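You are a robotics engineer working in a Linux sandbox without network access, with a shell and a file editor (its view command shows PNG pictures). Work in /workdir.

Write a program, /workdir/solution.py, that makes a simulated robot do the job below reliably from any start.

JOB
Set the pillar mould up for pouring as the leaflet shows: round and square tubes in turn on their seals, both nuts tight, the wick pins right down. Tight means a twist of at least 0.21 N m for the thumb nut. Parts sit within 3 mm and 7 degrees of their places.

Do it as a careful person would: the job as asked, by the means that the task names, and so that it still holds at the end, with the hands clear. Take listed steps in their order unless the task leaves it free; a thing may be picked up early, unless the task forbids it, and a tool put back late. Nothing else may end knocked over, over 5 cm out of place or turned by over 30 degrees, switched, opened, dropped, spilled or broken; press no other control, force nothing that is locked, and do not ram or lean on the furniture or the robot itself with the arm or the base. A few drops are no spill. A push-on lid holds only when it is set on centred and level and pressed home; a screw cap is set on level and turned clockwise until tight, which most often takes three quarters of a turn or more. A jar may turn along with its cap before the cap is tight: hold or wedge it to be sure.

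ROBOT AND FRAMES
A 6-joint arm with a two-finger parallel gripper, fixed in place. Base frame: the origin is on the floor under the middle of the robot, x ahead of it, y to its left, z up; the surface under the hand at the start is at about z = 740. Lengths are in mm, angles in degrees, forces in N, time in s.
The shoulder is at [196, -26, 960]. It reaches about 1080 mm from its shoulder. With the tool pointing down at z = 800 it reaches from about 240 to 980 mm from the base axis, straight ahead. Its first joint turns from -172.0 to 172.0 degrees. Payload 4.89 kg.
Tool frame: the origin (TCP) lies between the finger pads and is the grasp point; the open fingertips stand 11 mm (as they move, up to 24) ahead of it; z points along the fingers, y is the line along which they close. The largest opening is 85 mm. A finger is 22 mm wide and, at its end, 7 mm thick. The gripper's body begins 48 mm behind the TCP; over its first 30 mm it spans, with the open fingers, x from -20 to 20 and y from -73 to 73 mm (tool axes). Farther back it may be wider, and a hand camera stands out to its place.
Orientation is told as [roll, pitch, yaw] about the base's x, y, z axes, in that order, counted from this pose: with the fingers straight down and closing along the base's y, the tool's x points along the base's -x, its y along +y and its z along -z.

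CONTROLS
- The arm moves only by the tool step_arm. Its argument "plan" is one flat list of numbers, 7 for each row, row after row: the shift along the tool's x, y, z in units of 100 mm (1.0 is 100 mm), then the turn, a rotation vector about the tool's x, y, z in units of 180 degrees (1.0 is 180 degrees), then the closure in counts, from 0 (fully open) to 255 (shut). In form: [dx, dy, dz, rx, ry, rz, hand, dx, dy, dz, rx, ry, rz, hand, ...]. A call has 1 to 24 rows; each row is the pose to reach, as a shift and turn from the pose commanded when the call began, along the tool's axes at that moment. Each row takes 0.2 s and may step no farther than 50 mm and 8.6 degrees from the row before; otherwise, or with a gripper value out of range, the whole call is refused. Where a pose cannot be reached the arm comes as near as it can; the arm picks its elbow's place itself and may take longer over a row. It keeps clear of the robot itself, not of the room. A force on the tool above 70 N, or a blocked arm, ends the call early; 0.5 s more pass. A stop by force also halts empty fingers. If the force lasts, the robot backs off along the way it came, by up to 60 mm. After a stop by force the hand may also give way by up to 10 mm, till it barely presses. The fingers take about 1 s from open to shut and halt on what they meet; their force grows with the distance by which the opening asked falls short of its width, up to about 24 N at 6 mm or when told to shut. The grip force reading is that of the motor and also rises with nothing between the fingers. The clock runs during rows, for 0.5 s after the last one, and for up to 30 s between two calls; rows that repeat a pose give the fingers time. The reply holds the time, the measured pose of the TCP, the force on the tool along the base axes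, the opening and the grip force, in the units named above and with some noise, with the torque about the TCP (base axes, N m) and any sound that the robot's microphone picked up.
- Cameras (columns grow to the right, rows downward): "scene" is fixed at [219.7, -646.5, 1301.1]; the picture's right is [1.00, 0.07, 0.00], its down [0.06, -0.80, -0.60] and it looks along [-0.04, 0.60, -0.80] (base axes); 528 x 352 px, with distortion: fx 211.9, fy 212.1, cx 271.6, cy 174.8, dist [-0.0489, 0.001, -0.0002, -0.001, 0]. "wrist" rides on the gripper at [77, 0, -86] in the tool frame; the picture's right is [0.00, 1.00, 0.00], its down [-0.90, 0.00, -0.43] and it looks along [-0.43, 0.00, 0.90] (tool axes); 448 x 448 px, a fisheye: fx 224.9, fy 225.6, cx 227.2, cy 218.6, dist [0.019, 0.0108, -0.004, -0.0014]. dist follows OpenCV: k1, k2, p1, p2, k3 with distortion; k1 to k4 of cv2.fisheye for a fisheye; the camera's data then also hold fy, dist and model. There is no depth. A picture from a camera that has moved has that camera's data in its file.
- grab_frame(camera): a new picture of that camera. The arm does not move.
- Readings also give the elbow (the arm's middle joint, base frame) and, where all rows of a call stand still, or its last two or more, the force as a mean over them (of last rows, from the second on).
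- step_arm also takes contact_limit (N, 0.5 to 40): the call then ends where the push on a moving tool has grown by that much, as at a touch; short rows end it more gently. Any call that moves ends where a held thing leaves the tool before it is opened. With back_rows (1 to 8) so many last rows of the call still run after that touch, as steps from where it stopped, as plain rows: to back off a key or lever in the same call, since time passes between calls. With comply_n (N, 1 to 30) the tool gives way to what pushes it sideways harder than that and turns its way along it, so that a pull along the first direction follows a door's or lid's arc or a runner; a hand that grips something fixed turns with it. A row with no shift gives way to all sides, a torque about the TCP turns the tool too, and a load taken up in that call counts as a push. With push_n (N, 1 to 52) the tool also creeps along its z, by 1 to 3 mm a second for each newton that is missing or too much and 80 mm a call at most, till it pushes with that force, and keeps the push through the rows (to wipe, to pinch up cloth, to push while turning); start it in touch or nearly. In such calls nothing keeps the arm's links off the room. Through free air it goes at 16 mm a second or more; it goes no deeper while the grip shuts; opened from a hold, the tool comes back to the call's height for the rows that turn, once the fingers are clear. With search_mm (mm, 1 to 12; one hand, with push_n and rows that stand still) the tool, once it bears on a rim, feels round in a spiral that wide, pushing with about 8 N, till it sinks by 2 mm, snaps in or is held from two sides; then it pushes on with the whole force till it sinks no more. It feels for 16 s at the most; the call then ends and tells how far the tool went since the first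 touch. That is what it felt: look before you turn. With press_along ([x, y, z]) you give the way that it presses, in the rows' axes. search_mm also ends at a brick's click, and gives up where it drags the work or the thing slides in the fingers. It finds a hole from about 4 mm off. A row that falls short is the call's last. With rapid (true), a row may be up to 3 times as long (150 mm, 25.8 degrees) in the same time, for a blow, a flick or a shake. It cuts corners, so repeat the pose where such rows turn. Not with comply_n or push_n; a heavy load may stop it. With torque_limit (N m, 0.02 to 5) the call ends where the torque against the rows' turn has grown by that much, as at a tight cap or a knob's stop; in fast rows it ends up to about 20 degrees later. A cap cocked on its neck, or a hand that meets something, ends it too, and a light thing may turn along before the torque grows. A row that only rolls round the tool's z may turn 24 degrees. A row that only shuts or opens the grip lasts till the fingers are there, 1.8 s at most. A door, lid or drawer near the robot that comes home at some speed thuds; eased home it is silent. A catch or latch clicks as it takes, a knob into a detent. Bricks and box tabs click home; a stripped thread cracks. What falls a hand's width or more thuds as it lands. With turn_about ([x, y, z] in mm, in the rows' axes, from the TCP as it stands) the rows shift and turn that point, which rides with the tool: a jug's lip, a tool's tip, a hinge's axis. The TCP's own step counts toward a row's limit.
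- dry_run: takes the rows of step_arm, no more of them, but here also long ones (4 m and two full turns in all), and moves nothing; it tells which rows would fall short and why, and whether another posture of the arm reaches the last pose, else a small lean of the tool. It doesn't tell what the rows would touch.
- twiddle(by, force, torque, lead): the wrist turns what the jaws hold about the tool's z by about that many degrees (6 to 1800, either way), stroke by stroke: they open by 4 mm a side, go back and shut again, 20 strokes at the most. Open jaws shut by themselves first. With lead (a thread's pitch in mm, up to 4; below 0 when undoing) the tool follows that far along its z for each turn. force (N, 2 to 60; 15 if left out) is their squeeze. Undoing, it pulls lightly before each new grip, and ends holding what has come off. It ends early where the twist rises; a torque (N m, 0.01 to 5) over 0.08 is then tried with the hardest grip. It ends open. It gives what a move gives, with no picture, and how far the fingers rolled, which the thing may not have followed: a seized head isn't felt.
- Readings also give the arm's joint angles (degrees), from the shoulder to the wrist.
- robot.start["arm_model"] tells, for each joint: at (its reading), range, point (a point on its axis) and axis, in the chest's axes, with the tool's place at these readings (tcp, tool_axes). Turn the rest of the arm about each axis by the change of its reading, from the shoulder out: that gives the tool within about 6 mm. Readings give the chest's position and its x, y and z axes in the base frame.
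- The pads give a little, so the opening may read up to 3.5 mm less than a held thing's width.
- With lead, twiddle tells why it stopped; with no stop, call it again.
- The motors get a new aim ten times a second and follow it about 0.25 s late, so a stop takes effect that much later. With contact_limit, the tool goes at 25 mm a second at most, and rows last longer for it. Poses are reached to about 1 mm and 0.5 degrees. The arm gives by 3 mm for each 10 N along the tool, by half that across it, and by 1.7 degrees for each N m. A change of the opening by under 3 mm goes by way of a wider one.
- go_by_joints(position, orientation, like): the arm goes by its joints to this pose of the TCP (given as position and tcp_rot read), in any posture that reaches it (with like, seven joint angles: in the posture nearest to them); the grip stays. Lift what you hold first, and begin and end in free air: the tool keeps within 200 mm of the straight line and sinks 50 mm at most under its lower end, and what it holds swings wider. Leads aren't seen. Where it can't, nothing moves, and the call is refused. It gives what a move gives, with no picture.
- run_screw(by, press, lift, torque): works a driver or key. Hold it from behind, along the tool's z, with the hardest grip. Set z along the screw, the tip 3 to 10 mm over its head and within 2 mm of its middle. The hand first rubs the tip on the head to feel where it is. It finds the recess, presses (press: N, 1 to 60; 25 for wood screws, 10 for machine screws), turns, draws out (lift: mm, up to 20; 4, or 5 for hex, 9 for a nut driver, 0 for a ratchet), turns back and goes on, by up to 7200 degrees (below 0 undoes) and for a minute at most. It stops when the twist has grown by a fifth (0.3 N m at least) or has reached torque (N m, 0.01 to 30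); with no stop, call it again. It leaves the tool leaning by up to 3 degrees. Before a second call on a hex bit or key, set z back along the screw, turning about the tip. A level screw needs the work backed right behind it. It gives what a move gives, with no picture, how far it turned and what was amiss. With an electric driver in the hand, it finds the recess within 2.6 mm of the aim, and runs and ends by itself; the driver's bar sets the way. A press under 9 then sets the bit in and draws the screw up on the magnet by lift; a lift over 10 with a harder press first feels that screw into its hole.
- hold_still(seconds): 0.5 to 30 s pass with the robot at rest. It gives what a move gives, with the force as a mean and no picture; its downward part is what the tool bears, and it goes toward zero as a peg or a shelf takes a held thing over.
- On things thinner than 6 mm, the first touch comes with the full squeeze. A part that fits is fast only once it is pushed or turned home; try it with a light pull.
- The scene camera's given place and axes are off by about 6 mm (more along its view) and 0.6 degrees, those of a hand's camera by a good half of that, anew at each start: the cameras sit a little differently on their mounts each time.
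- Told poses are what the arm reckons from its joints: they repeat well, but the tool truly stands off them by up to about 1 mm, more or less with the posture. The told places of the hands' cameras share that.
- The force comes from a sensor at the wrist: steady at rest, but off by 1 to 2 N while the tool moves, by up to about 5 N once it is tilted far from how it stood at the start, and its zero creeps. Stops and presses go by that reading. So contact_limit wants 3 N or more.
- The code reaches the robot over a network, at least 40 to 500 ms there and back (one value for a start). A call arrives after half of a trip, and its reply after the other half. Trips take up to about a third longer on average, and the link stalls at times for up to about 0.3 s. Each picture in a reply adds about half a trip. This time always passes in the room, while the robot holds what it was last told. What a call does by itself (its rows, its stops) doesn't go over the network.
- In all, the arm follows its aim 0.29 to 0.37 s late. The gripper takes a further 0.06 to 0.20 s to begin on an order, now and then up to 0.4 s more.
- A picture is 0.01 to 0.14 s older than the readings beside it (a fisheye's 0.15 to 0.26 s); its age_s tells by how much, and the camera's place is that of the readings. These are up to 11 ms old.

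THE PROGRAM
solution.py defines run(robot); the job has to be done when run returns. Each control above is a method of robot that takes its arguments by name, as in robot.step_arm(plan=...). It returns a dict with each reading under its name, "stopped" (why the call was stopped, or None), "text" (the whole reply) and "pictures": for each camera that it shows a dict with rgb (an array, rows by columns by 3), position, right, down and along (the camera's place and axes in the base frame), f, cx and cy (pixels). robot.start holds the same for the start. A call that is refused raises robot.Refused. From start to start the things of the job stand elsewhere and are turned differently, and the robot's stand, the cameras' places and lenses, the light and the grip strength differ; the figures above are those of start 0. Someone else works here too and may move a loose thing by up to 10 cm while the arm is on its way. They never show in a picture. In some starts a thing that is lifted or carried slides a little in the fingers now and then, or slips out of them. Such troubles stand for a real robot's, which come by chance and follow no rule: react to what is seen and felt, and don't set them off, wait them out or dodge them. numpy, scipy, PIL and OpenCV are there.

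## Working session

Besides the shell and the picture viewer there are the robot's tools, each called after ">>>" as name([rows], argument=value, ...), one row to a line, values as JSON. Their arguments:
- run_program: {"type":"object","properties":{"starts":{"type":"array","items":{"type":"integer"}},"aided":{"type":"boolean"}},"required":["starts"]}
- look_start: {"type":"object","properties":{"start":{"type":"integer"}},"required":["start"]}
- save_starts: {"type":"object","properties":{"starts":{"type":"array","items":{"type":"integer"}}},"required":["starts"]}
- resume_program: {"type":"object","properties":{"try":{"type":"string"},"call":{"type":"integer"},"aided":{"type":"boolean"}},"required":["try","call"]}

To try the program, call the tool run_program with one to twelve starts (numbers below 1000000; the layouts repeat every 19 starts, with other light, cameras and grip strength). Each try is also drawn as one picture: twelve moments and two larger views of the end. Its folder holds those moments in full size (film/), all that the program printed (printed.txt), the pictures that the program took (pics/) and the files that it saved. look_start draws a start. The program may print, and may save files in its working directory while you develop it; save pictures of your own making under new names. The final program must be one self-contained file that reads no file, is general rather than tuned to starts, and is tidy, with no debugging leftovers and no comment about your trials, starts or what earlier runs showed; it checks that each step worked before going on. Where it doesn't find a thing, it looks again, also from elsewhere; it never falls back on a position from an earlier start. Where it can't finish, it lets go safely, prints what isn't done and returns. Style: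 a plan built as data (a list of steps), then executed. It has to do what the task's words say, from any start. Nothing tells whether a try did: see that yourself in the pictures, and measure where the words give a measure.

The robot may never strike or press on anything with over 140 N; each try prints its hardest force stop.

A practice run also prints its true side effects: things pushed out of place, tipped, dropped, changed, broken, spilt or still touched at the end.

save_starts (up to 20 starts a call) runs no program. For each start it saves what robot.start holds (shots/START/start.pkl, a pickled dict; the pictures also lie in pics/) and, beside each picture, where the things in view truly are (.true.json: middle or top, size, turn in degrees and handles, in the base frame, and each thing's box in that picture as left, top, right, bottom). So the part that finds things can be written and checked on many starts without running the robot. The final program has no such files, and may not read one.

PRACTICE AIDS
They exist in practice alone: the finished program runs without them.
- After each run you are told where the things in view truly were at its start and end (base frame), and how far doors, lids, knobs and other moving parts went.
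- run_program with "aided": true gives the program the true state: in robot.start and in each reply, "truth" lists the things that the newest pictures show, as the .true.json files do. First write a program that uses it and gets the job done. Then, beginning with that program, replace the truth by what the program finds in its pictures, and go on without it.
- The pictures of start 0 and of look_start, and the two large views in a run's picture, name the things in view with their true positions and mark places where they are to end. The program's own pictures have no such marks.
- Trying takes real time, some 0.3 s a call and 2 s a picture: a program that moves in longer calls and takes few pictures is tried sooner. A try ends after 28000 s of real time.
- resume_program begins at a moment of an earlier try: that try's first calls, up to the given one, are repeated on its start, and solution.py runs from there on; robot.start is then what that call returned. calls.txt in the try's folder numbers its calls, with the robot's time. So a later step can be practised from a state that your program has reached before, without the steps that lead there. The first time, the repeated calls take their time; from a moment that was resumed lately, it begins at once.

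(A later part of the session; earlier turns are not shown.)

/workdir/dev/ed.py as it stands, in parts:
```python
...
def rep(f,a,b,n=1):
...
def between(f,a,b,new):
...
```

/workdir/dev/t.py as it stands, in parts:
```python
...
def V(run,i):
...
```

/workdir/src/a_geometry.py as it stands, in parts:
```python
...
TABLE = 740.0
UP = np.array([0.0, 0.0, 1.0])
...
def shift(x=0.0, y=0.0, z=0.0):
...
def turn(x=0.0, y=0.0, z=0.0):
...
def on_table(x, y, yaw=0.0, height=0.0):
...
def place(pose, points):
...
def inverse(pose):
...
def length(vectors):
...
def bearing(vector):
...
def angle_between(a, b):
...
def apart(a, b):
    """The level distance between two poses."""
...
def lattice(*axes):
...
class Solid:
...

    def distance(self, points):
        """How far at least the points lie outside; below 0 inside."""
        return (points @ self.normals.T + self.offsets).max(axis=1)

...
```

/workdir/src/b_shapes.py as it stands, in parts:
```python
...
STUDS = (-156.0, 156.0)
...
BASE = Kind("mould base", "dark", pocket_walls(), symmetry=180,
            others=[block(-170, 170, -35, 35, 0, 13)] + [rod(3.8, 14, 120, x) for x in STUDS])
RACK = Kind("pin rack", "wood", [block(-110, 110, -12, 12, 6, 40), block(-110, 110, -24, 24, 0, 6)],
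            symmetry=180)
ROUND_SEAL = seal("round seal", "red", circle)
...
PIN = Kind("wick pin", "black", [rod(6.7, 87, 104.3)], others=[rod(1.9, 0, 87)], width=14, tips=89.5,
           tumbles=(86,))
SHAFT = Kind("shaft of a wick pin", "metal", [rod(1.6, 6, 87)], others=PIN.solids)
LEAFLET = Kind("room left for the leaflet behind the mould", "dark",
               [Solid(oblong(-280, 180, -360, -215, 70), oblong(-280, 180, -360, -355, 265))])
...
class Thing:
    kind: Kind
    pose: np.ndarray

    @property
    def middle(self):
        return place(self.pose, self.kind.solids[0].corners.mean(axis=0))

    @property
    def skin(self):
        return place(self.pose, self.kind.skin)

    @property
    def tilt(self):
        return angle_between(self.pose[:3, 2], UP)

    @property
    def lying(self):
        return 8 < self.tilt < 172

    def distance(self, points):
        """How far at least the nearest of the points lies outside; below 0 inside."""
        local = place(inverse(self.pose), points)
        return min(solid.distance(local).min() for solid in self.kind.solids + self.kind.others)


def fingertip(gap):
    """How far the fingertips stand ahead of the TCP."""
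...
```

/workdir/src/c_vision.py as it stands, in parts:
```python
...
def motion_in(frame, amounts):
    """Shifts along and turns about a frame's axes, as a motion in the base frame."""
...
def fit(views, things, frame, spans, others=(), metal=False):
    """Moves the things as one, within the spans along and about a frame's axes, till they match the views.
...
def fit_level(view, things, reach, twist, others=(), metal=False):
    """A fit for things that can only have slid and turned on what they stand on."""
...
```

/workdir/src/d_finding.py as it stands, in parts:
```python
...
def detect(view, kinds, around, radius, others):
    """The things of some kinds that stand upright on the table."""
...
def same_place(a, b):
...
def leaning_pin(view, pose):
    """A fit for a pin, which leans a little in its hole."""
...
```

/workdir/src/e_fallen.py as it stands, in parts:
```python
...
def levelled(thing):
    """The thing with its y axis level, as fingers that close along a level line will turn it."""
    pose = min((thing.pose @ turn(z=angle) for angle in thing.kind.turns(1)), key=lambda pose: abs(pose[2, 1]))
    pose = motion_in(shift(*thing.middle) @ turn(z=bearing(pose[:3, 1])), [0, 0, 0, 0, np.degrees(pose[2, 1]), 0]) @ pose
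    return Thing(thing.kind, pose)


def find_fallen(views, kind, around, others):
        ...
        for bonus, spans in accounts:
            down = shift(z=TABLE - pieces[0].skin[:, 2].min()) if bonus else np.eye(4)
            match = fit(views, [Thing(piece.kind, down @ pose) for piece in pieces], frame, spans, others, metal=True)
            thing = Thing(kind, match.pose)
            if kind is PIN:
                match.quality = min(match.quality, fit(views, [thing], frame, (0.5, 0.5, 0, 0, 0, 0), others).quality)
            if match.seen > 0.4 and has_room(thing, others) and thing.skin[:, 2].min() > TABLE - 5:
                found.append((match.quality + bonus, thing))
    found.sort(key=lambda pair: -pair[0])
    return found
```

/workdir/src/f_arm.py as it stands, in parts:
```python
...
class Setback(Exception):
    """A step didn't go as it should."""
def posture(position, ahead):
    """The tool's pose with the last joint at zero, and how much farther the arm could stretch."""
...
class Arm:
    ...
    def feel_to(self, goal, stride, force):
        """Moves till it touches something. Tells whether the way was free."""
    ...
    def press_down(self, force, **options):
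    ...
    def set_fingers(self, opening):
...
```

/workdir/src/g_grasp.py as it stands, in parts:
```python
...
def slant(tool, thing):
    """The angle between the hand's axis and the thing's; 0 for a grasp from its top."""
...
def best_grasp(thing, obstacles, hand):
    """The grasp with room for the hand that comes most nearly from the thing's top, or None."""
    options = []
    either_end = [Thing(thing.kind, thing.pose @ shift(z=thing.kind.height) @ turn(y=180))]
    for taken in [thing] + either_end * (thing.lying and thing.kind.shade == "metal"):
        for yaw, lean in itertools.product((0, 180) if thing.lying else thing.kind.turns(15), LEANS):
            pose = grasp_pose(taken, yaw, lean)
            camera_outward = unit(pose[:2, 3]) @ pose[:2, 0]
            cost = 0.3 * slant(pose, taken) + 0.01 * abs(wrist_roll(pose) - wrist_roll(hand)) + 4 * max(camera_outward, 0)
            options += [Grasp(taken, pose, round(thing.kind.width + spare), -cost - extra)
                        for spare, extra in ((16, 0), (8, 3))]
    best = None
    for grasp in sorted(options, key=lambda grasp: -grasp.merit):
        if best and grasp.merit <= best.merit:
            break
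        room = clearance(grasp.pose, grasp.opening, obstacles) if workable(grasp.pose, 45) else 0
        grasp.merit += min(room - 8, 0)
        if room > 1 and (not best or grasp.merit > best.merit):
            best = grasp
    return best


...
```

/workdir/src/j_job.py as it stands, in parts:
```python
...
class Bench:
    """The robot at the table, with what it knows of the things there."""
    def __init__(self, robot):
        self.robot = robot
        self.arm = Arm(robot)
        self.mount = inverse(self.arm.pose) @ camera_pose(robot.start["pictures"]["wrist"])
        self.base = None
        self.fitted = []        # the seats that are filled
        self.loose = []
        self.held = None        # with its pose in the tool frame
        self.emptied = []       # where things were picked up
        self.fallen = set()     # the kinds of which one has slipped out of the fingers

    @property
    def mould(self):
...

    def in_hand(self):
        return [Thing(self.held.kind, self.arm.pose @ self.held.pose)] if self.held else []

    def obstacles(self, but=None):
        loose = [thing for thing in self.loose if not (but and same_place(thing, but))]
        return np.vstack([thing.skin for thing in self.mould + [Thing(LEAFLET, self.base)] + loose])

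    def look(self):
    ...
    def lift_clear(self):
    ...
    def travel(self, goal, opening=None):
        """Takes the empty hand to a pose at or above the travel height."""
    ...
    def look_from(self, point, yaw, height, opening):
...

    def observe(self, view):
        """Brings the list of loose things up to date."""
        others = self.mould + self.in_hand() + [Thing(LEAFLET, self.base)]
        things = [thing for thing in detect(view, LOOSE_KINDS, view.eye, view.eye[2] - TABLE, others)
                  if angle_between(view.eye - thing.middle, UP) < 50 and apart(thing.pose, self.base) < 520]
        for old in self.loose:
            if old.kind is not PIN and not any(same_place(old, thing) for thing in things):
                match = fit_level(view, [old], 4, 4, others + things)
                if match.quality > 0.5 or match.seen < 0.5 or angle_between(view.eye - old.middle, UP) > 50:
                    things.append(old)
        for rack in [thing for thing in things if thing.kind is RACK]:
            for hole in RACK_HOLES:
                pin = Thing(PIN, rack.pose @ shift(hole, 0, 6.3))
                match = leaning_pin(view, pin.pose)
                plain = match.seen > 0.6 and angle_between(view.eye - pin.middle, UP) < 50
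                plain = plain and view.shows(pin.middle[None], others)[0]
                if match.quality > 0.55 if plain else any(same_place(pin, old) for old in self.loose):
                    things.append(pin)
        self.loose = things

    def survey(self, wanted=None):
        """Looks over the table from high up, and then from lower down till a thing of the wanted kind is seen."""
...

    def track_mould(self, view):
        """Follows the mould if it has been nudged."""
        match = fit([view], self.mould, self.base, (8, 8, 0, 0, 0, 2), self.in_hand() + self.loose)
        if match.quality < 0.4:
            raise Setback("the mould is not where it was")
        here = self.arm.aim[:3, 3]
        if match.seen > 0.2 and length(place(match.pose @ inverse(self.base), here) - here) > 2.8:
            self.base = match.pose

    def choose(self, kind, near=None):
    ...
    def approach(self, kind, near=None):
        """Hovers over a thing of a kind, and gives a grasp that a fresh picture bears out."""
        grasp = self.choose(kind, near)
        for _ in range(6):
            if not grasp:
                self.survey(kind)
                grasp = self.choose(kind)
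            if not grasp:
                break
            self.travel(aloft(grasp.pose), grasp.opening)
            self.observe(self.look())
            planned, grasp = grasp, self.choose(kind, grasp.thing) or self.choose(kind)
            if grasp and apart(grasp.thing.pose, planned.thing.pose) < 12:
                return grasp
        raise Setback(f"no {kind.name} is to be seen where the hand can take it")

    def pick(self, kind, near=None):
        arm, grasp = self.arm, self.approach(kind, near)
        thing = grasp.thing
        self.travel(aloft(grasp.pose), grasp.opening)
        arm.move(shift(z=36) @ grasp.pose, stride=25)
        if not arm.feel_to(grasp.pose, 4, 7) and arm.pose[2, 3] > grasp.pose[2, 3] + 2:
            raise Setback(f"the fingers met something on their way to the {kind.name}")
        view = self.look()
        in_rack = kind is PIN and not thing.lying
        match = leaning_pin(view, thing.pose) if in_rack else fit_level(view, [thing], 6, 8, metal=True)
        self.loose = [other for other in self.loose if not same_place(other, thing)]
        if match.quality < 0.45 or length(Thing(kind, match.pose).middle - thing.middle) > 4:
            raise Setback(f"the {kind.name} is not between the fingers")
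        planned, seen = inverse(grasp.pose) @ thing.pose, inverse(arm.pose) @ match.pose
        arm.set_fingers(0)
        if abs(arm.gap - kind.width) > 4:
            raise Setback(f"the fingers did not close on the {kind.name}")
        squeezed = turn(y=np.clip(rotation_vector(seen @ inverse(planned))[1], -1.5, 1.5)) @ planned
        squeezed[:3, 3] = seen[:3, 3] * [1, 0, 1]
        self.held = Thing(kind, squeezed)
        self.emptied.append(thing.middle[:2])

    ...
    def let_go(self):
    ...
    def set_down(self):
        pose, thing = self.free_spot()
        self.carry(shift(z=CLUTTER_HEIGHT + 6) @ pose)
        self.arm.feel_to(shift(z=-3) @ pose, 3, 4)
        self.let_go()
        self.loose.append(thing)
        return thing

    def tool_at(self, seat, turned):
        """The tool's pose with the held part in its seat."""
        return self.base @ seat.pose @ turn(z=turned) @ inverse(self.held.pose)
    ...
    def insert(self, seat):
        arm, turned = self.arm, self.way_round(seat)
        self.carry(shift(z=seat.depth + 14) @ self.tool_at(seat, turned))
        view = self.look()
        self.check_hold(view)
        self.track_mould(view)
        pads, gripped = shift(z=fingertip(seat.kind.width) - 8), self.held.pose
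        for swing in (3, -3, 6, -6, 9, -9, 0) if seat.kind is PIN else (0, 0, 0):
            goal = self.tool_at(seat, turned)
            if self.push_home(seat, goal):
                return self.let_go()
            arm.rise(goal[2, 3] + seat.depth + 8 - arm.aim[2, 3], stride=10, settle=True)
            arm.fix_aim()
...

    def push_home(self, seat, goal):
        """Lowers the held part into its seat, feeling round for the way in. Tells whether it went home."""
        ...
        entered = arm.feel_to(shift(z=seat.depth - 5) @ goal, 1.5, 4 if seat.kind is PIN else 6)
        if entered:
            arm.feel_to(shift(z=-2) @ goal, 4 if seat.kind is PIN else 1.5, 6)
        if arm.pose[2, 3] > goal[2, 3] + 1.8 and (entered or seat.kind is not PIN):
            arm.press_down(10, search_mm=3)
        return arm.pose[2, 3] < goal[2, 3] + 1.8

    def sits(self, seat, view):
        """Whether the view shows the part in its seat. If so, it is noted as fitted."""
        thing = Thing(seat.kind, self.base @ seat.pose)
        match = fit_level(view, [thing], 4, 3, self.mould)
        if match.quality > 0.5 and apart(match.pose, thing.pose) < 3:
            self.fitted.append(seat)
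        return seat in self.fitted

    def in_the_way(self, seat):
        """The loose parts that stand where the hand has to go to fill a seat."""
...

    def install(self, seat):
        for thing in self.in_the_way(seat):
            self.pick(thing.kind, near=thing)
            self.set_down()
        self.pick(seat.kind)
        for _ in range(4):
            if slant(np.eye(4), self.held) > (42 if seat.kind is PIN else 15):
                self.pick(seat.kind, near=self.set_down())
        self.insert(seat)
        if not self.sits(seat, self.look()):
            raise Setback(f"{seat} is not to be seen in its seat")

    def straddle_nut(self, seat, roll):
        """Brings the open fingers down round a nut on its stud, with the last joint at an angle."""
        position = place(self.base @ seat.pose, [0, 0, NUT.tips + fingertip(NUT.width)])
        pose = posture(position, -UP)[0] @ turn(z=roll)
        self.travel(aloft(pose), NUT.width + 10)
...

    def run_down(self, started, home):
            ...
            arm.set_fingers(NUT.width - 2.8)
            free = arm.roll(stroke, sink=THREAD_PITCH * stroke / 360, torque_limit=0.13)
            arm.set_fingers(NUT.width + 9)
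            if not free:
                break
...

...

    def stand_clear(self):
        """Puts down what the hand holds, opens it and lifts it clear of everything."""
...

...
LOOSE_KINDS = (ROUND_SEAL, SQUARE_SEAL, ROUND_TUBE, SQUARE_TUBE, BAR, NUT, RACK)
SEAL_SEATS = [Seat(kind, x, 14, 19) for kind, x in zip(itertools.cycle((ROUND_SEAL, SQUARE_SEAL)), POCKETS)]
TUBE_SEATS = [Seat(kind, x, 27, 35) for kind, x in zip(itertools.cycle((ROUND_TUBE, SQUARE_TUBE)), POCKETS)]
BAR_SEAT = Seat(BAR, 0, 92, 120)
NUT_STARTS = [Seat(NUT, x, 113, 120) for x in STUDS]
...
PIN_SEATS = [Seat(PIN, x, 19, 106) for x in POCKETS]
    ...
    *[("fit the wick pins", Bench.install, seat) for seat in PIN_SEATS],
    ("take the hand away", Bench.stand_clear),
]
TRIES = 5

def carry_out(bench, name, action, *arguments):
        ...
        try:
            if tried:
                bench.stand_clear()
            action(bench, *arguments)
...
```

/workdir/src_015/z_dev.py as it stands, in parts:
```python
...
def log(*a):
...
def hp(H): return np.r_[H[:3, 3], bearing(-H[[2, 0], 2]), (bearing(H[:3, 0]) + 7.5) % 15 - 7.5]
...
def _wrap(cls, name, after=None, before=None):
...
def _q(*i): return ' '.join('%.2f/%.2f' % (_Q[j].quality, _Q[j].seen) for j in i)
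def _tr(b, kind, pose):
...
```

```bash
cd /workdir && cat src/z_dev.py dev/build.py dev/ed.py dev/t.py dev/tf.py dev/x_lay.py dev/ev.sh dev/lg.sh; ls; ls runs 2>/dev/null | tail -30
```

```text
# ================= dev only
import pickle, time, traceback, sys, base64
_L = open('log.txt', 'w'); _V = []; _B = [None]; _T0 = time.time()
np.set_printoptions(suppress=True, linewidth=200, precision=1)
def log(*a):
    b = _B[0]; print('%6.1f' % (b.arm.reply['time_s'] if b else 0), *a, file=_L); _L.flush()
def xyw(T): return np.array([T[0, 3], T[1, 3], T[2, 3] - 740, bearing(T[:3, 0])])
def hp(H): return np.r_[H[:3, 3], bearing(-H[[2, 0], 2]), (bearing(H[:3, 0]) + 7.5) % 15 - 7.5]
class _Rob:
    def __init__(s, r): s._r = r; s.start = r.start; s.Refused = r.Refused; s.n = 0; s.truth = None
    def __getattr__(s, k):
        f = getattr(s._r, k)
        def g(**kw):
            s.n += 1; r = f(**kw)
            if k == 'grab_frame': s.pic = r['pictures'].get('wrist'); s.truth = r.get('truth')
            else:
                ex = ' | '.join(l for l in r['text'].split('\n') if l.split(':')[0] not in ('time_s', 'position', 'tcp_rot', 'wrist_force', 'ft_torque', 'finger_gap', 'grasp_force', 'joint angles', 'elbow', "joints allow a turn about the tool's z of", 'chest position', 'chest axes', 'mean force'))
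                o = {a: b for a, b in kw.items() if a in ('contact_limit', 'push_n', 'search_mm', 'torque_limit', 'comply_n')}
                if o or ex or abs(r['ft_torque'][2]) > .08 or length(np.array(r['wrist_force'])) > 9:
                    log('    #%d' % s.n, o, r['position'], 'F', r['wrist_force'], 'T', r['ft_torque'], 'gap', r['finger_gap'], 'j6', r['joint angles'][-1], ex[:230])
            return r
        return g
def _wrap(cls, name, after=None, before=None):
    f = getattr(cls, name)
    def g(self, *a, **k):
        if before: before(self, *a, **k)
        r = f(self, *a, **k)
        if after: after(self, r, *a, **k)
        return r
    setattr(cls, name, g)
def _look(b, v):
    v.i = len(_V); p = dict(b.robot.pic); p['rgb'] = cv2.imencode('.png', p['rgb'])[1]
    rec = dict(pic=p, hand=b.arm.pose, gap=b.arm.gap, mount=b.mount, truth=b.robot.truth, state=_state(b), call=b.robot.n, by=sys._getframe(2).f_code.co_name)
    _V.append(1)
    with open('views.pkl', 'ab') as f: pickle.dump(rec, f)
def _state(b):
    return pickle.loads(pickle.dumps(dict(mount=b.mount, base=b.base, fitted=[(s.kind.name, s.along, s.height, s.entry) for s in b.fitted], loose=[(t.kind.name, t.pose) for t in b.loose], held=b.held and (b.held.kind.name, b.held.pose), emptied=b.emptied, opening=b.arm.opening)))
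_wrap(Bench, 'look', _look)
_fit0 = fit; _Q = []
def fit(*a, **k):
    r = _fit0(*a, **k); _Q.append(r); del _Q[:-8]; return r
def _q(*i): return ' '.join('%.2f/%.2f' % (_Q[j].quality, _Q[j].seen) for j in i)
def _tr(b, kind, pose):
    c = place(pose, [0, 0, kind.height / 2]); T = [t for t in b.robot.truth or [] if t['name'].split()[-1] == kind.name.split()[-1] and 'centre' in t]
    if not T: return ''
    t = min(T, key=lambda t: length(t['centre'] - c)); return 'true-est %s tilt %s' % (t['centre'] - c, t.get('tilt')) if length(t['centre'] - c) < 30 else ''
def _init(b, r, robot):
    _B[0] = b
    if RESUME:
        s = pickle.loads(base64.b64decode(RESUME)); K = {k.name: k for k in (*LOOSE_KINDS, PIN)}
        b.mount, b.base, b.emptied, b.arm.opening = s['mount'], s['base'], s['emptied'], s['opening']
        b.fitted = [Seat(K[n], *a) for n, *a in s['fitted']]
        b.loose = [Thing(K[n], p) for n, p in s['loose']]; b.held = s['held'] and Thing(K[s['held'][0]], s['held'][1])
_wrap(Bench, '__init__', _init)
_wrap(Bench, 'observe', lambda b, r, v: log('  v%d observe' % v.i, ' '.join(str(sum(t.kind is k for t in b.loose)) for k in (*LOOSE_KINDS, PIN))))
_wrap(Bench, 'approach', lambda b, g, *a, **k: log('  grasp', g.thing.kind.name, xyw(g.thing.pose), 'lean %.0f roll %.0f open %d merit %.1f' % (angle_between(g.pose[:3, 2], -UP), wrist_roll(g.pose), g.opening, g.merit), _tr(b, g.thing.kind, g.thing.pose)))
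_wrap(Bench, 'pick', lambda b, r, *a, **k: log('  v%d picked' % (len(_V) - 1), hp(b.held.pose), _q(-1), 'gap', b.arm.gap))
_wrap(Bench, 'check_hold', lambda b, r, v: log('  v%d hold  ' % v.i, hp(b.held.pose), _q(-3, -2, -1), 'SLID' if length(b._h0[:3, 3] - b.held.pose[:3, 3]) > 1 else '', _tr(b, b.held.kind, b.in_hand()[0].pose)), lambda b, v: setattr(b, '_h0', b.held.pose))
_wrap(Bench, 'track_mould', lambda b, r, v: log('  v%d mould' % v.i, xyw(inverse(b._b0) @ _Q[-1].pose) + [0, 0, 740, 0], _q(-1), 'MOVED' if b.base is not b._b0 else ''), lambda b, v: setattr(b, '_b0', b.base))
_wrap(Bench, 'sits', lambda b, r, s, v: log('  v%d sits' % v.i, r, xyw(inverse(b.base @ s.pose) @ _Q[-1].pose) + [0, 0, 740, 0], _q(-1), _tr(b, s.kind, b.base @ s.pose)))
_wrap(Bench, 'let_go', None, lambda b: log('  let go at', (inverse(b.base) @ b.in_hand()[0].pose)[:3, 3]))
def _step(i, name, f):
    def g(b, *a):
        log('STEP', i, name, 'call', b.robot.n, 'real %.0f' % (time.time() - _T0))
        with open('states.pkl', 'ab') as o: pickle.dump((i, b.robot.n, _state(b)), o)
        try: r = f(b, *a)
        except Setback as e: log('SETBACK', str(e)[:150], 'v%d' % (len(_V) - 1), _q(-1) if _Q else '', b.arm.reply['position']); raise
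        if i == 0: log('  base', np.round(xyw(b.base), 2).tolist(), b.mount[:3, 3], np.round(rotation_vector(b.mount), 2).tolist())
        return r
    return g
PLAN = [(n, _step(i, n, f), *a) for i, (n, f, *a) in enumerate(PLAN) if i in STEPS]
_run = run
def run(robot):
    r = _Rob(robot)
    if RESUME: r.start = {**r.hold_still(seconds=.5), 'pictures': r.grab_frame(camera='wrist')['pictures']}
    try: (globals().get('experiment') or _run)(r)
    except Exception: print(traceback.format_exc()[-900:])
    print('sim %.0f real %.0f calls %d views %d' % (_B[0].arm.reply['time_s'], time.time() - _T0, r.n, len(_V)))
"""build.py final | [steps=EXPR] [resume=RUN:STEP] [view=RUN:I] [extra=FILE] [tries=N]"""
import sys,glob,pickle,base64
o=dict(a.split('=',1) for a in sys.argv[1:] if '=' in a)
s=''.join(open(f).read() for f in sorted(glob.glob('/workdir/src/[a-y]_*.py')))
def recs(f):
    f=open(f,'rb')
    while True:
        try: yield pickle.load(f)
        except EOFError: return
if 'final' not in sys.argv:
    R=None; steps=o.get('steps','range(99)')
    if 'resume' in o:
        run,k=o['resume'].split(':'); i,n,st=[r for r in recs(glob.glob(f'/workdir/runs/{run}*/states.pkl')[0]) if r[0]==int(k)][int(o.get('nth',0))]
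        R=base64.b64encode(pickle.dumps(st)).decode(); print('resume at call',n); steps=o.get('steps',f'range({k},99)')
    if 'view' in o:
        run,k=o['view'].split(':'); r=list(recs(glob.glob(f'/workdir/runs/{run}*/views.pkl')[0]))[int(k)]
        R=base64.b64encode(pickle.dumps(r['state'])).decode(); print('resume at call',r['call'])
    s+=f'\n\nRESUME={R!r}\nSTEPS={steps}\n'+(f"TRIES={o['tries']}\n" if 'tries' in o else '')+open('/workdir/src/z_dev.py').read()
    if 'extra' in o: s+=open(o['extra']).read()
compile(s,'solution.py','exec'); open('/workdir/solution.py','w').write(s); print(s.count('\n'),'lines')
import glob
def rep(f,a,b,n=1):
    f=glob.glob(f'/workdir/src/{f}_*.py')[0] if len(f)==1 else f
    s=open(f).read(); assert s.count(a)>=1 and (n==0 or s.count(a)==n),(s.count(a),a); open(f,'w').write(s.replace(a,b))
def between(f,a,b,new):
    f=glob.glob(f'/workdir/src/{f}_*.py')[0]
    s=open(f).read(); assert s.count(a)==1,(s.count(a),a); i=s.index(a); j=s.index(b,i+len(a)) if b else len(s); open(f,'w').write(s[:i]+new+s[j:])
import sys,glob,pickle,time
for f in sorted(glob.glob('/workdir/src/[a-y]_*.py')): exec(compile(open(f).read(),f,'exec'))
_c={}
def load(run):
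    if run not in _c: _c[run]=pickle.load(open(glob.glob(f'/workdir/runs/{run}*/shots.pkl' if len(run)==3 else f'/workdir/runs/{run}/shots.pkl')[0],'rb'))
    return _c[run]
def campose(p):
    T=shift(*p['position']); T[:3,:3]=Rotation.from_matrix(np.c_[p['right'],p['down'],p['along']]).as_matrix(); return T
def toolpose(r):
    T=shift(*r['position']); T[:3,:3]=Rotation.from_euler('xyz',r['tcp_rot'],degrees=True).as_matrix()@np.diag([-1.,1,-1]); return T
_x=np.load('/workdir/dev/x1.npy'); M1=shift(*_x[9:12])@turn(*-_x[12:15])
def getview(run,name,mount=None,gap=None):
    s=load(run)[name]; st=int(run.split('start')[1]) if 'start' in run else 1
    d=pickle.load(open(f'/workdir/shots/{st}/start.pkl','rb'))
    rel=inverse(campose(d['pictures']['wrist']))@toolpose(d)
    p=s['pictures']['wrist']
    if mount is None: mount=M1 if st==1 else np.eye(4)
    v=View(p,Thing(gripper(round(s.get('gap',85) if gap is None else gap)),campose(p)@rel),mount); v.raw=p['rgb']; v.truth=s.get('truth'); v.name=name
    return v
KN={'mould base':BASE,'round mould seal':ROUND_SEAL,'square mould seal':SQUARE_SEAL,'round mould tube':ROUND_TUBE,'square mould tube':SQUARE_TUBE,'clamp bar':BAR,'thumb nut':NUT,'wick pin':PIN,'pin holder':RACK}
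def truth(T):
    return [Thing(KN[t['name']],on_table(*t['centre'][:2],t.get('yaw',0),t['foot_top_z'][0]-740)) for t in T if t['name'] in KN]
def draw(v,things,k=3,metal=False,hand=True,text=''):
    im=cv2.resize(np.uint8(np.clip(v.rgb[:,:,::-1],0,1.3)**.8*205),None,fx=k,fy=k,interpolation=cv2.INTER_CUBIC)
    if hand:
        m=cv2.resize(v.clear_of_hand,None,fx=k,fy=k)>.5
        im[cv2.morphologyEx(np.uint8(m),cv2.MORPH_GRADIENT,np.ones((2,2)))>0]=(255,255,0)
    for t in things:
        e=Edges(v,[t],[o for o in things if o is not t],metal)
        for p,n in zip(e.pixels,e.normals):
            q=(p+.5)*k-.5
            cv2.circle(im,tuple(np.int32(np.round(q*4))),4,(0,255,255) if t.kind is not NUT else (255,0,255),-1,cv2.LINE_AA,2)
    cv2.putText(im,text,(5,25),0,.8,(0,0,255),2)
    return im
def sheet(ims,c=3,name='a'):
    ims=list(ims)
    while len(ims)%c and len(ims)>c: ims.append(ims[0]*0)
    cv2.imwrite(f'/workdir/v/{name}.png',np.vstack([np.hstack(ims[i:i+c]) for i in range(0,len(ims),c)]))
def xyw(T): return np.round([T[0,3],T[1,3],T[2,3]-740,bearing(T[:3,0])],2)
np.set_printoptions(suppress=True,linewidth=200,precision=2)
def recs(f):
    f=open(f,'rb')
    while True:
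        try: yield pickle.load(f)
        except EOFError: return
KK={k.name:k for k in KN.values()}
def views(run):
    if run not in _c: _c[run]=list(recs(glob.glob(f'/workdir/runs/{run}'+('*' if len(run)==3 else '')+'/views.pkl')[0]))
    return _c[run]
class FakeArm: pass
def V(run,i):
    r=views(run)[i]; p=dict(r['pic']); p['rgb']=cv2.imdecode(p['rgb'],1)
    v=View(p,Thing(gripper(round(r['gap'])),r['hand']),r['mount']); v.truth=r['truth']; v.raw=p['rgb']; v.by=r['by']; s=r['state']
    b=Bench.__new__(Bench); b.arm=FakeArm(); b.arm.pose=b.arm.aim=r['hand']; b.arm.gap=r['gap']
    b.mount,b.base,b.emptied=s['mount'],s['base'],list(s['emptied'])
    b.fitted=[Seat(KK[n],*a) for n,*a in s['fitted'] if len(a)==3]
    b.loose=[Thing(KK[n],p) for n,p in s['loose']]; b.held=s['held'] and Thing(KK[s['held'][0]],s['held'][1]); v.b=b
    return v
exec(open('/workdir/dev/t.py').read())
for run,n in (('016_start1',27),('016_start5',38),('016_start26',27)):
    if run not in sys.argv[1:] and len(sys.argv)>1: continue
    VS=[V(run,i) for i in range(n+2,n+14)]; b=VS[0].b
    T={(t['name'],tuple(t['centre'])):t for v in VS for t in v.truth if t['name'] in KN}
    todo=[(KN[t['name']],np.array(t['centre']),t) for t in T.values() if t.get('tilt',0)>8]
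    if not any(k is NUT for k,*_ in todo): todo+=[(NUT,place(b.base,[*p,7]),{}) for p in ((-210,60),(-220,-30))]
    for kind,c,t in todo:
        vs=sorted([v for v in VS if v.shows(c[None])[0]],key=lambda v:length(v.eye-c))[:3]
        others=b.mould+[Thing(LEAFLET,b.base)]+[o for o in b.loose if length(o.middle-c)>30]
        t0=time.time(); F=find_fallen(vs,kind,c+[25,-30,0],others); out=[]
        for q,th in F:
            if not any(length(th.middle-o.middle)<15 and abs(th.tilt-o.tilt)<30 for _,o in out): out.append((q,th))
        print(run[4:],kind.name,'z',c[2],'tilt',t.get('tilt'),'%.0fs'%(time.time()-t0),' | '.join('%.2f %s t%.0f'%(q,np.round(place(th.pose,[0,0,kind.height/2])-c).astype(int),th.tilt) for q,th in out[:3]),flush=True)

def lay(b, kind, take, give, along, aside, yaw, drop):
    global LEANS
    keep = LEANS; LEANS = (take,)
    for _ in range(3):
        try:
            b.pick(kind)
            p = place(b.base, [along, aside, 0]); best = None
            for dy in (0, 20, -20, 40, -40, 180, 160, 200, 60, -60):
                pose = on_table(p[0], p[1], bearing(p) + yaw + dy) @ turn(y=180 + give)
                low = min(place(pose, b.held.skin)[:, 2].min() - drop, place(pose, gripper(round(kind.width)).skin)[:, 2].min() - 1.5)
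                pose = shift(z=TABLE - low) @ pose
                if workable(pose, 45) and clearance(pose, round(kind.width + 8), b.obstacles()) > -3: best = pose; break
            b.carry(shift(z=40) @ best); b.arm.move(best, stride=8, settle=True); b.let_go(); break
        except Setback as e: print(e); LEANS = keep; b.stand_clear(); LEANS = (take,)
    LEANS = keep
def experiment(robot):
    b = Bench(robot); b.measure_base(); b.survey()
    for a in ((ROUND_SEAL, 54, -52, -100, 90, 90, 2), (SQUARE_SEAL, -30, 60, 0, 100, 90, .5), (NUT, 54, -54, -210, 60, -90, 2), (NUT, -30, 60, -220, -30, 70, .5),
              (ROUND_TUBE, 0, 55, 240, 30, -90, 3), (SQUARE_TUBE, 0, 55, 230, -70, -120, 3), (PIN, 0, 0, 80, -70, 0, 46), (PIN, 0, 3, 150, 80, 0, 46)):
        try: lay(b, *a)
        except Exception as e: print(a[0].name, repr(e)); b.stand_clear()
    b.lift_clear()
    with open('states.pkl', 'ab') as o: pickle.dump((2, b.robot.n, _state(b)), o)
    log('LAID', len(_V))
    for along, aside, yaw, height in [(-200, -40, 0, 300), (230, -20, 0, 300)] + [(al, asd, yw, 170) for yw in (0, 90) for al, asd in ((-210, 0), (-100, 80), (30, 80), (150, 70), (240, 0), (100, -70))]:
        p = place(b.base, [along, aside, 0]); b.look_from(p, bearing(p) + yaw, height, 0)
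#!/bin/bash
# ev.sh RUN [pattern]: notable events
for d in /workdir/runs/$1*; do echo "== $(basename $d)"; grep -h "${2:-SLID\|MOVED\|left the\|thud\|crack\|SETBACK}" $d/log.txt | sed "s/ mm from the middle//; s/  */ /g; s/{'contact_limit': /{c/; s/stopped in row/st/; s/the force on the tool changed.*/force/; s/ F \[.*gap/ gap/; s/the twist at the wrist//" | cut -c1-${3:-170}; done
#!/bin/bash
# lg.sh RUN fromstep tostep [width]
awk -v a="STEP $2 " -v b="STEP $3 " 'index($0,b){exit} index($0,a){on=1} on' /workdir/runs/$1/log.txt | sed "s/ mm from the middle//; s/  */ /g; s/{'contact_limit': /{c/; s/stopped in row/st/; s/the force on the tool changed.*/force/" | cut -c1-${4:-170}
dev
pics
runs
shots
solution.py
src
src_015
start0
v
003_start1
004_start1
005_start1
006_start1
007_start1
008_start1
009_start0
009_start11
009_start13
009_start2
009_start5
009_start6
010_start1
010_start2
010_start5
011_start1
011_start3
011_start5
012_start5
013_start5
014_start5
015_start19
015_start21
015_start22
015_start25
015_start26
015_start27
016_start1
016_start26
016_start5
```

```bash
cd /workdir && python3 dev/build.py final && dev/ev.sh 015 "left the\|thud\|SETBACK" 220 | head -40; dev/lg.sh 015_start22 21 22 200; grep -n "27\.\|fell short" runs/016_start26/log.txt | head -5 | cut -c1-250; cat runs/016_start26/printed.txt
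```

```text
1384 lines
== 015_start19
 44.4 SETBACK the round seal is not between the fingers v12 0.13/0.99 [443.0, -306.2, 767.5]
 107.8 #81 {} [384.5, -234.6, 902.9] gap 0.0 j6 74.6 heard: thud, thud, thud | st 3: the held thing left the tool; the commanded pose is now the measured one
 109.9 SETBACK st 3: the held thing left the tool; the commanded pose is now the measured one v24 0.97/0.99 [384.5, -234.6, 902.9]
 212.7 SETBACK no round seal is to be seen where the hand can take it v50 0.97/0.97 [147.8, -474.3, 939.8]
 259.3 SETBACK no round seal is to be seen where the hand can take it v66 0.98/0.97 [148.5, -473.7, 940.0]
 306.3 SETBACK no round seal is to be seen where the hand can take it v82 0.97/0.97 [148.4, -474.5, 939.9]
== 015_start21
 157.4 #94 {} [505.4, -332.8, 812.7] gap 0.0 j6 -75.5 st 3: the held thing left the tool; the commanded pose is now the measured one
 159.7 SETBACK st 3: the held thing left the tool; the commanded pose is now the measured one v27 0.95/0.98 [505.4, -332.8, 812.7]
 419.2 #251 {} [1021.9, -105.7, 939.5] gap 0.0 j6 -46.1 st 3: the held thing left the tool; the commanded pose is now the measured one
 421.3 SETBACK st 3: the held thing left the tool; the commanded pose is now the measured one v66 0.86/0.99 [1021.9, -105.7, 939.5]
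 478.1 SETBACK no round tube is to be seen where the hand can take it v82 0.00/0.00 [390.6, -406.7, 939.9]
 534.7 SETBACK no round tube is to be seen where the hand can take it v98 0.00/0.00 [391.2, -406.8, 939.9]
== 015_start22
 48.1 SETBACK the round seal is not between the fingers v12 0.09/0.99 [483.7, -305.4, 767.8]
== 015_start25
== 015_start26
== 015_start27
 140.1 SETBACK the square seal is not between the fingers v27 0.05/0.98 [380.4, -449.4, 767.8]
 680.6 STEP 21 fit the wick pins call 399 real 1029
 686.2 v84 observe 0 0 0 0 0 0 1 5
 686.2 grasp wick pin [ 402.4 -643.6 6.3 130.8] lean 0 roll -53 open 30 merit 8.0 true-est [-0.4 -0.4 0.6] tilt 1
 688.9 #406 {c7} [402.5, -643.5, 859.9] F [0.4, 0.3, -0.5] T [-0.02, 0.04, -0.01] gap 30.1 j6 -53.7 
 694.0 v85 picked [ -0.1 -0. 113.6 -1.5 0. ] 1.00/0.97 gap 14.1
 699.2 v86 hold [ -0. 0. 113.6 -1.5 0. ] 1.00/0.97 0.99/0.29 0.99/0.31 true-est [-0.7 -0.2 -0.1] tilt 0
 699.2 v86 mould [ 0.3 -0.1 0. -0.2] 0.88/0.29 
 701.6 #415 {c4} [558.8, -547.4, 954.3] F [-0.1, 0.1, -1.0] T [0.01, -0.02, 0.0] gap 14.1 j6 73.6 
 703.5 #416 {c6} [558.7, -547.4, 872.2] F [0.1, 1.2, 2.7] T [-0.05, 0.06, 0.0] gap 14.1 j6 73.6 
 708.4 let go at [-115.7 -0.4 18.7]
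 710.8 v87 sits True [ 0.2 -0.1 0. 0. ] 0.76/0.97 true-est [-0.5 0.1 -0.1] tilt 0
1:  27.7   v7 observe 3 2 1 0 1 2 1 5
13:  69.5     #43 {'contact_limit': 7} [627.8, -228.6, 766.2] F [0.3, 0.1, 0.8] T [-0.04, 0.12, 0.02] gap 62.0 j6 -33.6 
15:  80.5     #47 {} [592.4, -289.1, 778.5] F [8.5, 3.4, 27.4] T [0.44, 0.19, -0.16] gap 47.9 j6 -30.4 
32: 138.7   v18 picked [ 8.4 -0.  27.2 30.1 -3.7] 0.94/0.98 gap 29.7
53: 227.0     #124 {'contact_limit': 7} [368.0, -551.3, 860.1] F [-0.1, 0.6, 0.4] T [-0.07, 0.01, 0.01] gap 29.7 j6 -8.7 
the arm fell short of its goal
square seal Setback('the arm fell short of its goal')
round tube ValueError('matmul: Input operand 1 does not have enough dimensions (has 0, gufunc core with signature (n?,k),(k,m?)->(n?,m?) requires 1)')
sim 277 real 384 calls 159 views 41
```

```bash
cd /workdir && cat > /tmp/e1.py <<'EOF'
exec(open('/workdir/dev/ed.py').read())
rep('b','''    def distance(self, points):
        """How far at least the nearest''','''    @property
    def fallen(self):
        """Whether it is other than upright on the table or in the rack."""
        return self.tilt > 4 or self.pose[2, 3] > TABLE + 7

    def distance(self, points):
        """How far at least the nearest''')
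rep('b','tumbles=(86,))','tumbles=(86, 55))')
rep('e','''    found.sort(key=lambda pair: -pair[0])
    return found
''','''    score, thing = max(found, key=lambda pair: pair[0], default=(0, None))
    return levelled(thing) if score > 0.8 else None
''')
rep('e','''    pose = motion_in(shift(*thing.middle) @ turn(z=bearing(pose[:3, 1])), [0, 0, 0, 0, np.degrees(pose[2, 1]), 0]) @ pose
    return Thing(thing.kind, pose)''','''    frame = shift(*thing.middle) @ turn(z=bearing(pose[:3, 1]))
    return Thing(thing.kind, motion_in(frame, [0, 0, 0, 0, 90 - angle_between(pose[:3, 1], UP), 0]) @ pose)''')
rep('j','''        self.fallen = set()     # the kinds of which one has slipped out of the fingers
''','''        self.strayed = []       # things to look for, as they were last known
''')
rep('j','''    def in_hand(self):''','''    @property
    def fixtures(self):
        return self.mould + [Thing(LEAFLET, self.base)]

    @property
    def holding(self):
        return self.held is not None and self.arm.gap > self.held.kind.width / 2

    def in_hand(self):''')
rep('j','self.mould + [Thing(LEAFLET, self.base)] + loose','self.fixtures + loose')
between('j','    def observe(self, view):','        for rack in [thing','''    def still_there(self, thing, view, others):
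        """True unless the view shows plainly that the thing has gone."""
        match = fit_level(view, [thing], 4, 4, others, metal=thing.lying)
        return match.quality > 0.5 or match.seen < 0.5 or angle_between(view.eye - thing.middle, UP) > 50

    def observe(self, view):
        """Brings the list of loose things up to date."""
        others = self.fixtures + self.in_hand()
        standing = [thing for thing in detect(view, LOOSE_KINDS, view.eye, view.eye[2] - TABLE, others)
                    if angle_between(view.eye - thing.middle, UP) < 50 and apart(thing.pose, self.base) < 520]
        things = [old for old in self.loose if old.fallen and
                  self.still_there(old, view, others + [new for new in standing if not same_place(old, new)])]
        things += [new for new in standing if not any(same_place(new, thing) for thing in things)]
        things += [old for old in self.loose if old.kind is not PIN
                   and not any(same_place(old, thing) for thing in things)
                   and self.still_there(old, view, others + things)]
''')
rep('j','''    def track_mould(self, view):''','''    def search(self, kind, point):
        """Looks from three sides for a thing that may lie any way up, and for whatever it has knocked over."""
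        wanted = [kind]
        farther = place(self.base, lattice((-260, 0, 260), (-130, 130), [0]))
        for around in [point, *sorted(farther, key=lambda other: length(other - point))]:
            views = [self.look_from(around, bearing(around) + yaw, 190, 0) for yaw in (-90, 0, 90)]
            for thing in [thing for thing in self.loose if thing.kind not in (RACK, PIN)]:
                others = self.fixtures + [other for other in self.loose if other is not thing]
                if sum(self.still_there(thing, view, others) for view in views) < 2:
                    self.loose.remove(thing)
                    wanted.append(thing.kind)
            for kind in list(wanted):
                thing = find_fallen(views, kind, around, self.fixtures + self.loose)
                if thing:
                    self.loose.append(thing)
                    wanted.remove(kind)
            if not wanted:
                break

    def find_mould_again(self):
        view = self.look_from(self.base[:3, 3], bearing(self.base[:3, 3]), 300, 0)
        fits = []
        for x, y, yaw in lattice(range(-100, 101, 50), range(-100, 101, 40), range(-45, 46, 9)):
            motion = motion_in(self.base, [x, y, 0, 0, 0, yaw])
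            pieces = [Thing(thing.kind, motion @ thing.pose) for thing in self.mould]
            fits.append(fit([view], pieces, pieces[0].pose, (25, 20, 0, 0, 0, 5)))
        best = max(fits, key=lambda match: match.quality * match.seen)
        if best.quality < 0.5:
            raise Setback("the mould is nowhere to be seen")
        self.base = best.pose
        views = [self.look_from(place(self.base, [x, -20, 0]), bearing(-self.base[:3, 1]), 175, 85) for x in STUDS]
        self.base = fit(views, self.mould, self.base, (5, 5, 0, 0, 0, 2)).pose

    def track_mould(self, view):''')
rep('j','''        if match.quality < 0.4:
            raise Setback("the mould is not where it was")''','''        if match.quality < 0.4:
            self.strayed.append(self.mould[0])
            raise Setback("the mould is not where it was")''')
rep('j','''                self.survey(kind)
                grasp = self.choose(kind)
''','''                self.survey(kind)
                if not any(thing.kind is kind for thing in self.loose):
                    self.search(kind, self.base[:3, 3])
                grasp = self.choose(kind)
''')
rep('j','''        self.loose = [other for other in self.loose if not same_place(other, thing)]
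        if match''','''        self.loose = [other for other in self.loose if not same_place(other, thing)]
        self.strayed = [] if in_rack else [thing]
        if match''')
rep('j','''        self.held = Thing(kind, squeezed)
''','''        self.held, self.strayed = Thing(kind, squeezed), []
''')
rep('j','''        self.let_go()
        self.loose.append(thing)
        return thing
''','''        self.let_go()
        if not thing.lying and self.still_there(thing, self.look(), self.fixtures):
            self.loose.append(thing)
        else:
            self.search(thing.kind, thing.middle)
''')
rep('j','''            if self.push_home(seat, goal):
                return self.let_go()''','''            if self.push_home(seat, goal) or not self.holding:
                return self.let_go()''')
rep('j','''        if entered:
            arm.feel_to(shift(z=-2) @ goal, 4 if seat.kind is PIN else 1.5, 6)
        if arm.pose[2, 3] > goal[2, 3] + 1.8 and (entered or seat.kind is not PIN):
            arm.press_down(10, search_mm=3)
        return arm.pose[2, 3] < goal[2, 3] + 1.8
''','''        if entered:
            arm.feel_to(shift(z=-2) @ goal, 4 if seat.kind is PIN else 1.5, 6)
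        if self.holding and arm.pose[2, 3] > goal[2, 3] + 1.8 and (entered or seat.kind is not PIN):
            arm.press_down(10, search_mm=3)
        return arm.pose[2, 3] < goal[2, 3] + 1.8
''')
between('j','        self.pick(seat.kind)\n        for _ in range(4):','    def straddle_nut','''        self.pick(seat.kind)
        for _ in range(4):
            if slant(np.eye(4), self.held) > (42 if seat.kind is PIN else 15):
                self.set_down()
                self.pick(seat.kind)
        self.insert(seat)
        if not self.sits(seat, self.look()):
            self.strayed.append(home)
            raise Setback(f"{seat} is not to be seen in its seat")
        self.fitted.append(seat)

''')
rep('j','''    def install(self, seat):
''','''    def install(self, seat):
        home = Thing(seat.kind, self.base @ seat.pose)
        for thing in self.loose:
            if thing.kind is seat.kind and thing.tilt < 3 and length(thing.middle - home.middle) < 2:
                self.loose.remove(thing)
                return self.fitted.append(seat)
''')
between('j','    def sits(self, seat, view):','    def in_the_way','''    def sits(self, seat, view):
        """Whether the view shows the part in its seat; a pin may still stand proud."""
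        thing, proud = Thing(seat.kind, self.base @ seat.pose), 20 * (seat.kind is PIN)
        others = [other for other in self.mould if not same_place(other, thing)]
        spans = (2, 2, proud, 0, 0, 0) if proud else (4, 4, 0, 0, 0, 3 * bool(seat.kind.symmetry))
        match = fit([view], [thing], thing.pose, spans, others)
        return match.quality > 0.5 and apart(match.pose, thing.pose) < 3

''')
between('j','    def stand_clear(self):','\n\nTHREAD_PITCH','''    def press_pin(self, seat):
        """Pushes on a pin's head with the shut fingers, and feels that it is right down."""
        head = place(self.base @ seat.pose, [0, 0, PIN.height + fingertip(0)])
        pose = posture(head, -UP)[0]
        self.travel(shift(z=22) @ pose, 0)
        self.arm.feel_to(shift(z=-3) @ pose, 2.5, 6)
        if self.arm.pose[2, 3] > head[2] + 1.5:
            self.arm.press_down(12)
        if abs(self.arm.pose[2, 3] - head[2] + 1.5) > 3:
            raise Setback(f"{seat} is not right down")

    def stand_clear(self):
        """Puts down what the hand holds, opens it and lifts it clear of everything."""
        if self.holding:
            self.set_down()
        self.strayed += self.in_hand()
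        self.held = None
        if self.arm.gap > self.arm.opening + 1:
            self.arm.set_fingers(self.arm.gap + 10)
        self.lift_clear()

    def recover(self):
        self.stand_clear()
        while self.strayed:
            thing = self.strayed[-1]
            self.find_mould_again() if thing.kind is BASE else self.search(thing.kind, thing.middle)
            self.strayed.pop()
''')
rep('j','''            if tried:
                bench.stand_clear()''','''            if tried:
                bench.recover()''')
rep('j','''    ("take the hand away"''','''    *[("press the wick pins down", Bench.press_pin, seat) for seat in PIN_SEATS[::-1]],
    ("take the hand away"''')
rep('j','TRIES = 5','TRIES = 7')
rep('z','''_wrap(Bench, 'let_go',''','''_ff = find_fallen
def find_fallen(vs, k, *a):
    t0 = time.time(); r = _ff(vs, k, *a); log('  v%d FALLEN' % vs[0].i, k.name, r and (r.middle, round(r.tilt), _tr(_B[0], k, r.pose)), '%.0fs' % (time.time() - t0)); return r
_wrap(Bench, 'free_spot', lambda b, r: log('  SPOT', r[1].kind.name, r[1].middle, 'tilt %.0f lean %.0f' % (r[1].tilt, angle_between(r[0][:3, 2], -UP))))
_wrap(Bench, 'press_pin', lambda b, r, s: log('  pressed', b.arm.pose[2, 3] - 740 - 19 - PIN.height - fingertip(0)))
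PLAN = [(n, getattr(Bench, f.__name__), *a) for n, f, *a in PLAN]
_wrap(Bench, 'let_go',''')
EOF
python3 /tmp/e1.py && grep -n "fit(view" src/*.py
```

```text
src/c_vision.py:167:def fit(views, things, frame, spans, others=(), metal=False):
src/d_finding.py:156:                pose = fit(view, [Thing(BASE, pose)], pose, (10, 10, 6, 0, 0, 2)).pose
src/e_fallen.py:76:        heads = [Thing(PIN, fit(views, [head], shift(*head.middle), (3, 3, 6, 0, 0, 0), others).pose) for head in heads[:12]]
src/e_fallen.py:89:            match = fit(views, [Thing(piece.kind, down @ pose) for piece in pieces], frame, spans, others, metal=True)
src/e_fallen.py:92:                match.quality = min(match.quality, fit(views, [thing], frame, (0.5, 0.5, 0, 0, 0, 0), others).quality)
src/j_job.py:187:        self.base = fit(views, self.mould, self.base, (5, 5, 0, 0, 0, 2)).pose
```

```bash
cd /workdir && cat > /tmp/e2.py <<'EOF'
exec(open('/workdir/dev/ed.py').read())
rep('d','pose = fit(view, [Thing','pose = fit([view], [Thing')
between('j','        view = self.look()\n        in_rack =','        arm.set_fingers(0)\n','''        self.loose = [other for other in self.loose if not same_place(other, thing)]
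        planned, seen = inverse(grasp.pose) @ thing.pose, inverse(arm.pose) @ self.confirm(thing)
''')
rep('j','''        if abs(arm.gap - kind.width) > 4:
''','''        if abs(arm.gap - kind.width) > 4:
            self.strayed.append(thing)
''')
rep('j','self.held, self.strayed = Thing(kind, squeezed), []','self.held = Thing(kind, squeezed)')
rep('j','''    def pick(self, kind, near=None):''','''    def confirm(self, thing):
        """The pose of a thing that should be between the open fingers."""
        kind, view = thing.kind, self.look()
        in_rack = kind is PIN and not thing.fallen
        match = leaning_pin(view, thing.pose) if in_rack else fit_level(view, [thing], 6, 8, metal=True)
        if 180 in kind.tumbles and not thing.lying:
            flipped = fit_level(view, [thing.end_for_end], 6, 8)
            if flipped.quality > max(match.quality + 0.05, 0.7):
                self.loose.append(Thing(kind, flipped.pose))
                raise Setback(f"the {kind.name} lies the other way up")
        if match.quality > 0.45 and length(Thing(kind, match.pose).middle - thing.middle) < 4:
            return match.pose
        if thing.fallen:
            self.strayed.append(thing)
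        else:
            self.observe(self.look_from(thing.middle, bearing(thing.middle), 230, 0))
        raise Setback(f"the {kind.name} is not between the fingers")

    def pick(self, kind, near=None):''')
rep('b','''    def distance(self, points):
        """How far at least the nearest''','''    @property
    def end_for_end(self):
        return Thing(self.kind, self.pose @ shift(z=self.kind.height) @ turn(y=180))

    def distance(self, points):
        """How far at least the nearest''')
rep('g','''    either_end = [Thing(thing.kind, thing.pose @ shift(z=thing.kind.height) @ turn(y=180))]
    for taken in [thing] + either_end * (thing.lying and thing.kind.shade == "metal"):''','''    for taken in [thing] + [thing.end_for_end] * (thing.lying and thing.kind.shade == "metal"):''')
rep('z',"hp(b.held.pose), _q(-1), 'gap'","hp(b.held.pose), _q(-2, -1), 'gap'")
EOF
python3 /tmp/e2.py; cat > /tmp/t1.py <<'EOF'
exec(open('/workdir/dev/t.py').read())
for run in ('015_start22','015_start25','015_start26','015_start27','016_start1','016_start5'):
    R=views(run); out=[]
    for i,r in enumerate(R):
        if r['by']=='pick':
            v=V(run,i); b=v.b
            if not b.loose: continue
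            t=min(b.loose,key=lambda t:length(t.middle-r['hand'][:3,3]))
            if 180 in t.kind.tumbles:
                a=fit_level(v,[t],6,8,metal=True); f=fit_level(v,[t.end_for_end],6,8)
                out.append('%s %.2f/%.2f'%(t.kind.name[0],a.quality,f.quality))
    print(run,' '.join(out))
    out=[]
    for i,r in enumerate(R):
        if r['by']=='install':
            v=V(run,i); b=v.b
            seat=(SEAL_SEATS+TUBE_SEATS+[BAR_SEAT]+NUT_STARTS+PIN_SEATS)[len(b.fitted)]
            out.append(int(b.sits(seat,v)))
    print(out)
t=Thing(ROUND_SEAL,on_table(500,0,30)@turn(x=10)@turn(y=20)); print(levelled(t).pose)
EOF
python3 /tmp/t1.py
```

```text
015_start22 r 0.09/0.13 r 0.95/0.47 s 0.98/0.49 r 0.98/0.50 s 0.98/0.48 r 0.95/0.47 t 0.93/0.57 t 0.99/0.58
[1, 1, 1, 1, 1, 1, 1, 1, 1, 1, 1, 1, 1, 0, 1, 0, 1, 1]
015_start25 r 0.96/0.41 s 0.91/0.45 r 0.99/0.47 s 0.98/0.47 r 0.96/0.45 t 0.97/0.57 t 0.99/0.55
[1, 1, 1, 1, 1, 1, 1, 1, 1, 1, 1, 1, 1, 0, 0, 0, 1, 1]
015_start26 r 0.93/0.36 s 0.99/0.46 r 0.99/0.47 s 0.98/0.47 r 0.96/0.46 t 0.94/0.55 t 0.98/0.55
[1, 1, 1, 1, 1, 1, 1, 1, 1, 1, 1, 1, 1, 0, 0, 0, 1, 1]
015_start27 r 0.89/0.46 s 0.98/0.48 r 0.98/0.49 s 0.05/0.08 s 0.98/0.48 r 0.90/0.47 t 0.95/0.58 t 0.98/0.63
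[1, 1, 1, 1, 1, 1, 1, 1, 1, 1, 1, 1, 1, 0, 0, 0, 1, 1]
016_start1 r 0.84/0.41 s 0.90/0.57 t 0.86/0.67 t 0.95/0.62
[]
016_start5 r 0.94/0.45 s 0.75/0.50 t 0.88/0.71 t 0.91/0.66
[]
[[ -0.81   0.5    0.3  500.53]
 [ -0.47  -0.87   0.17  -0.92]
 [  0.34   0.     0.94 739.91]
 [  0.     0.     0.     1.  ]]
```

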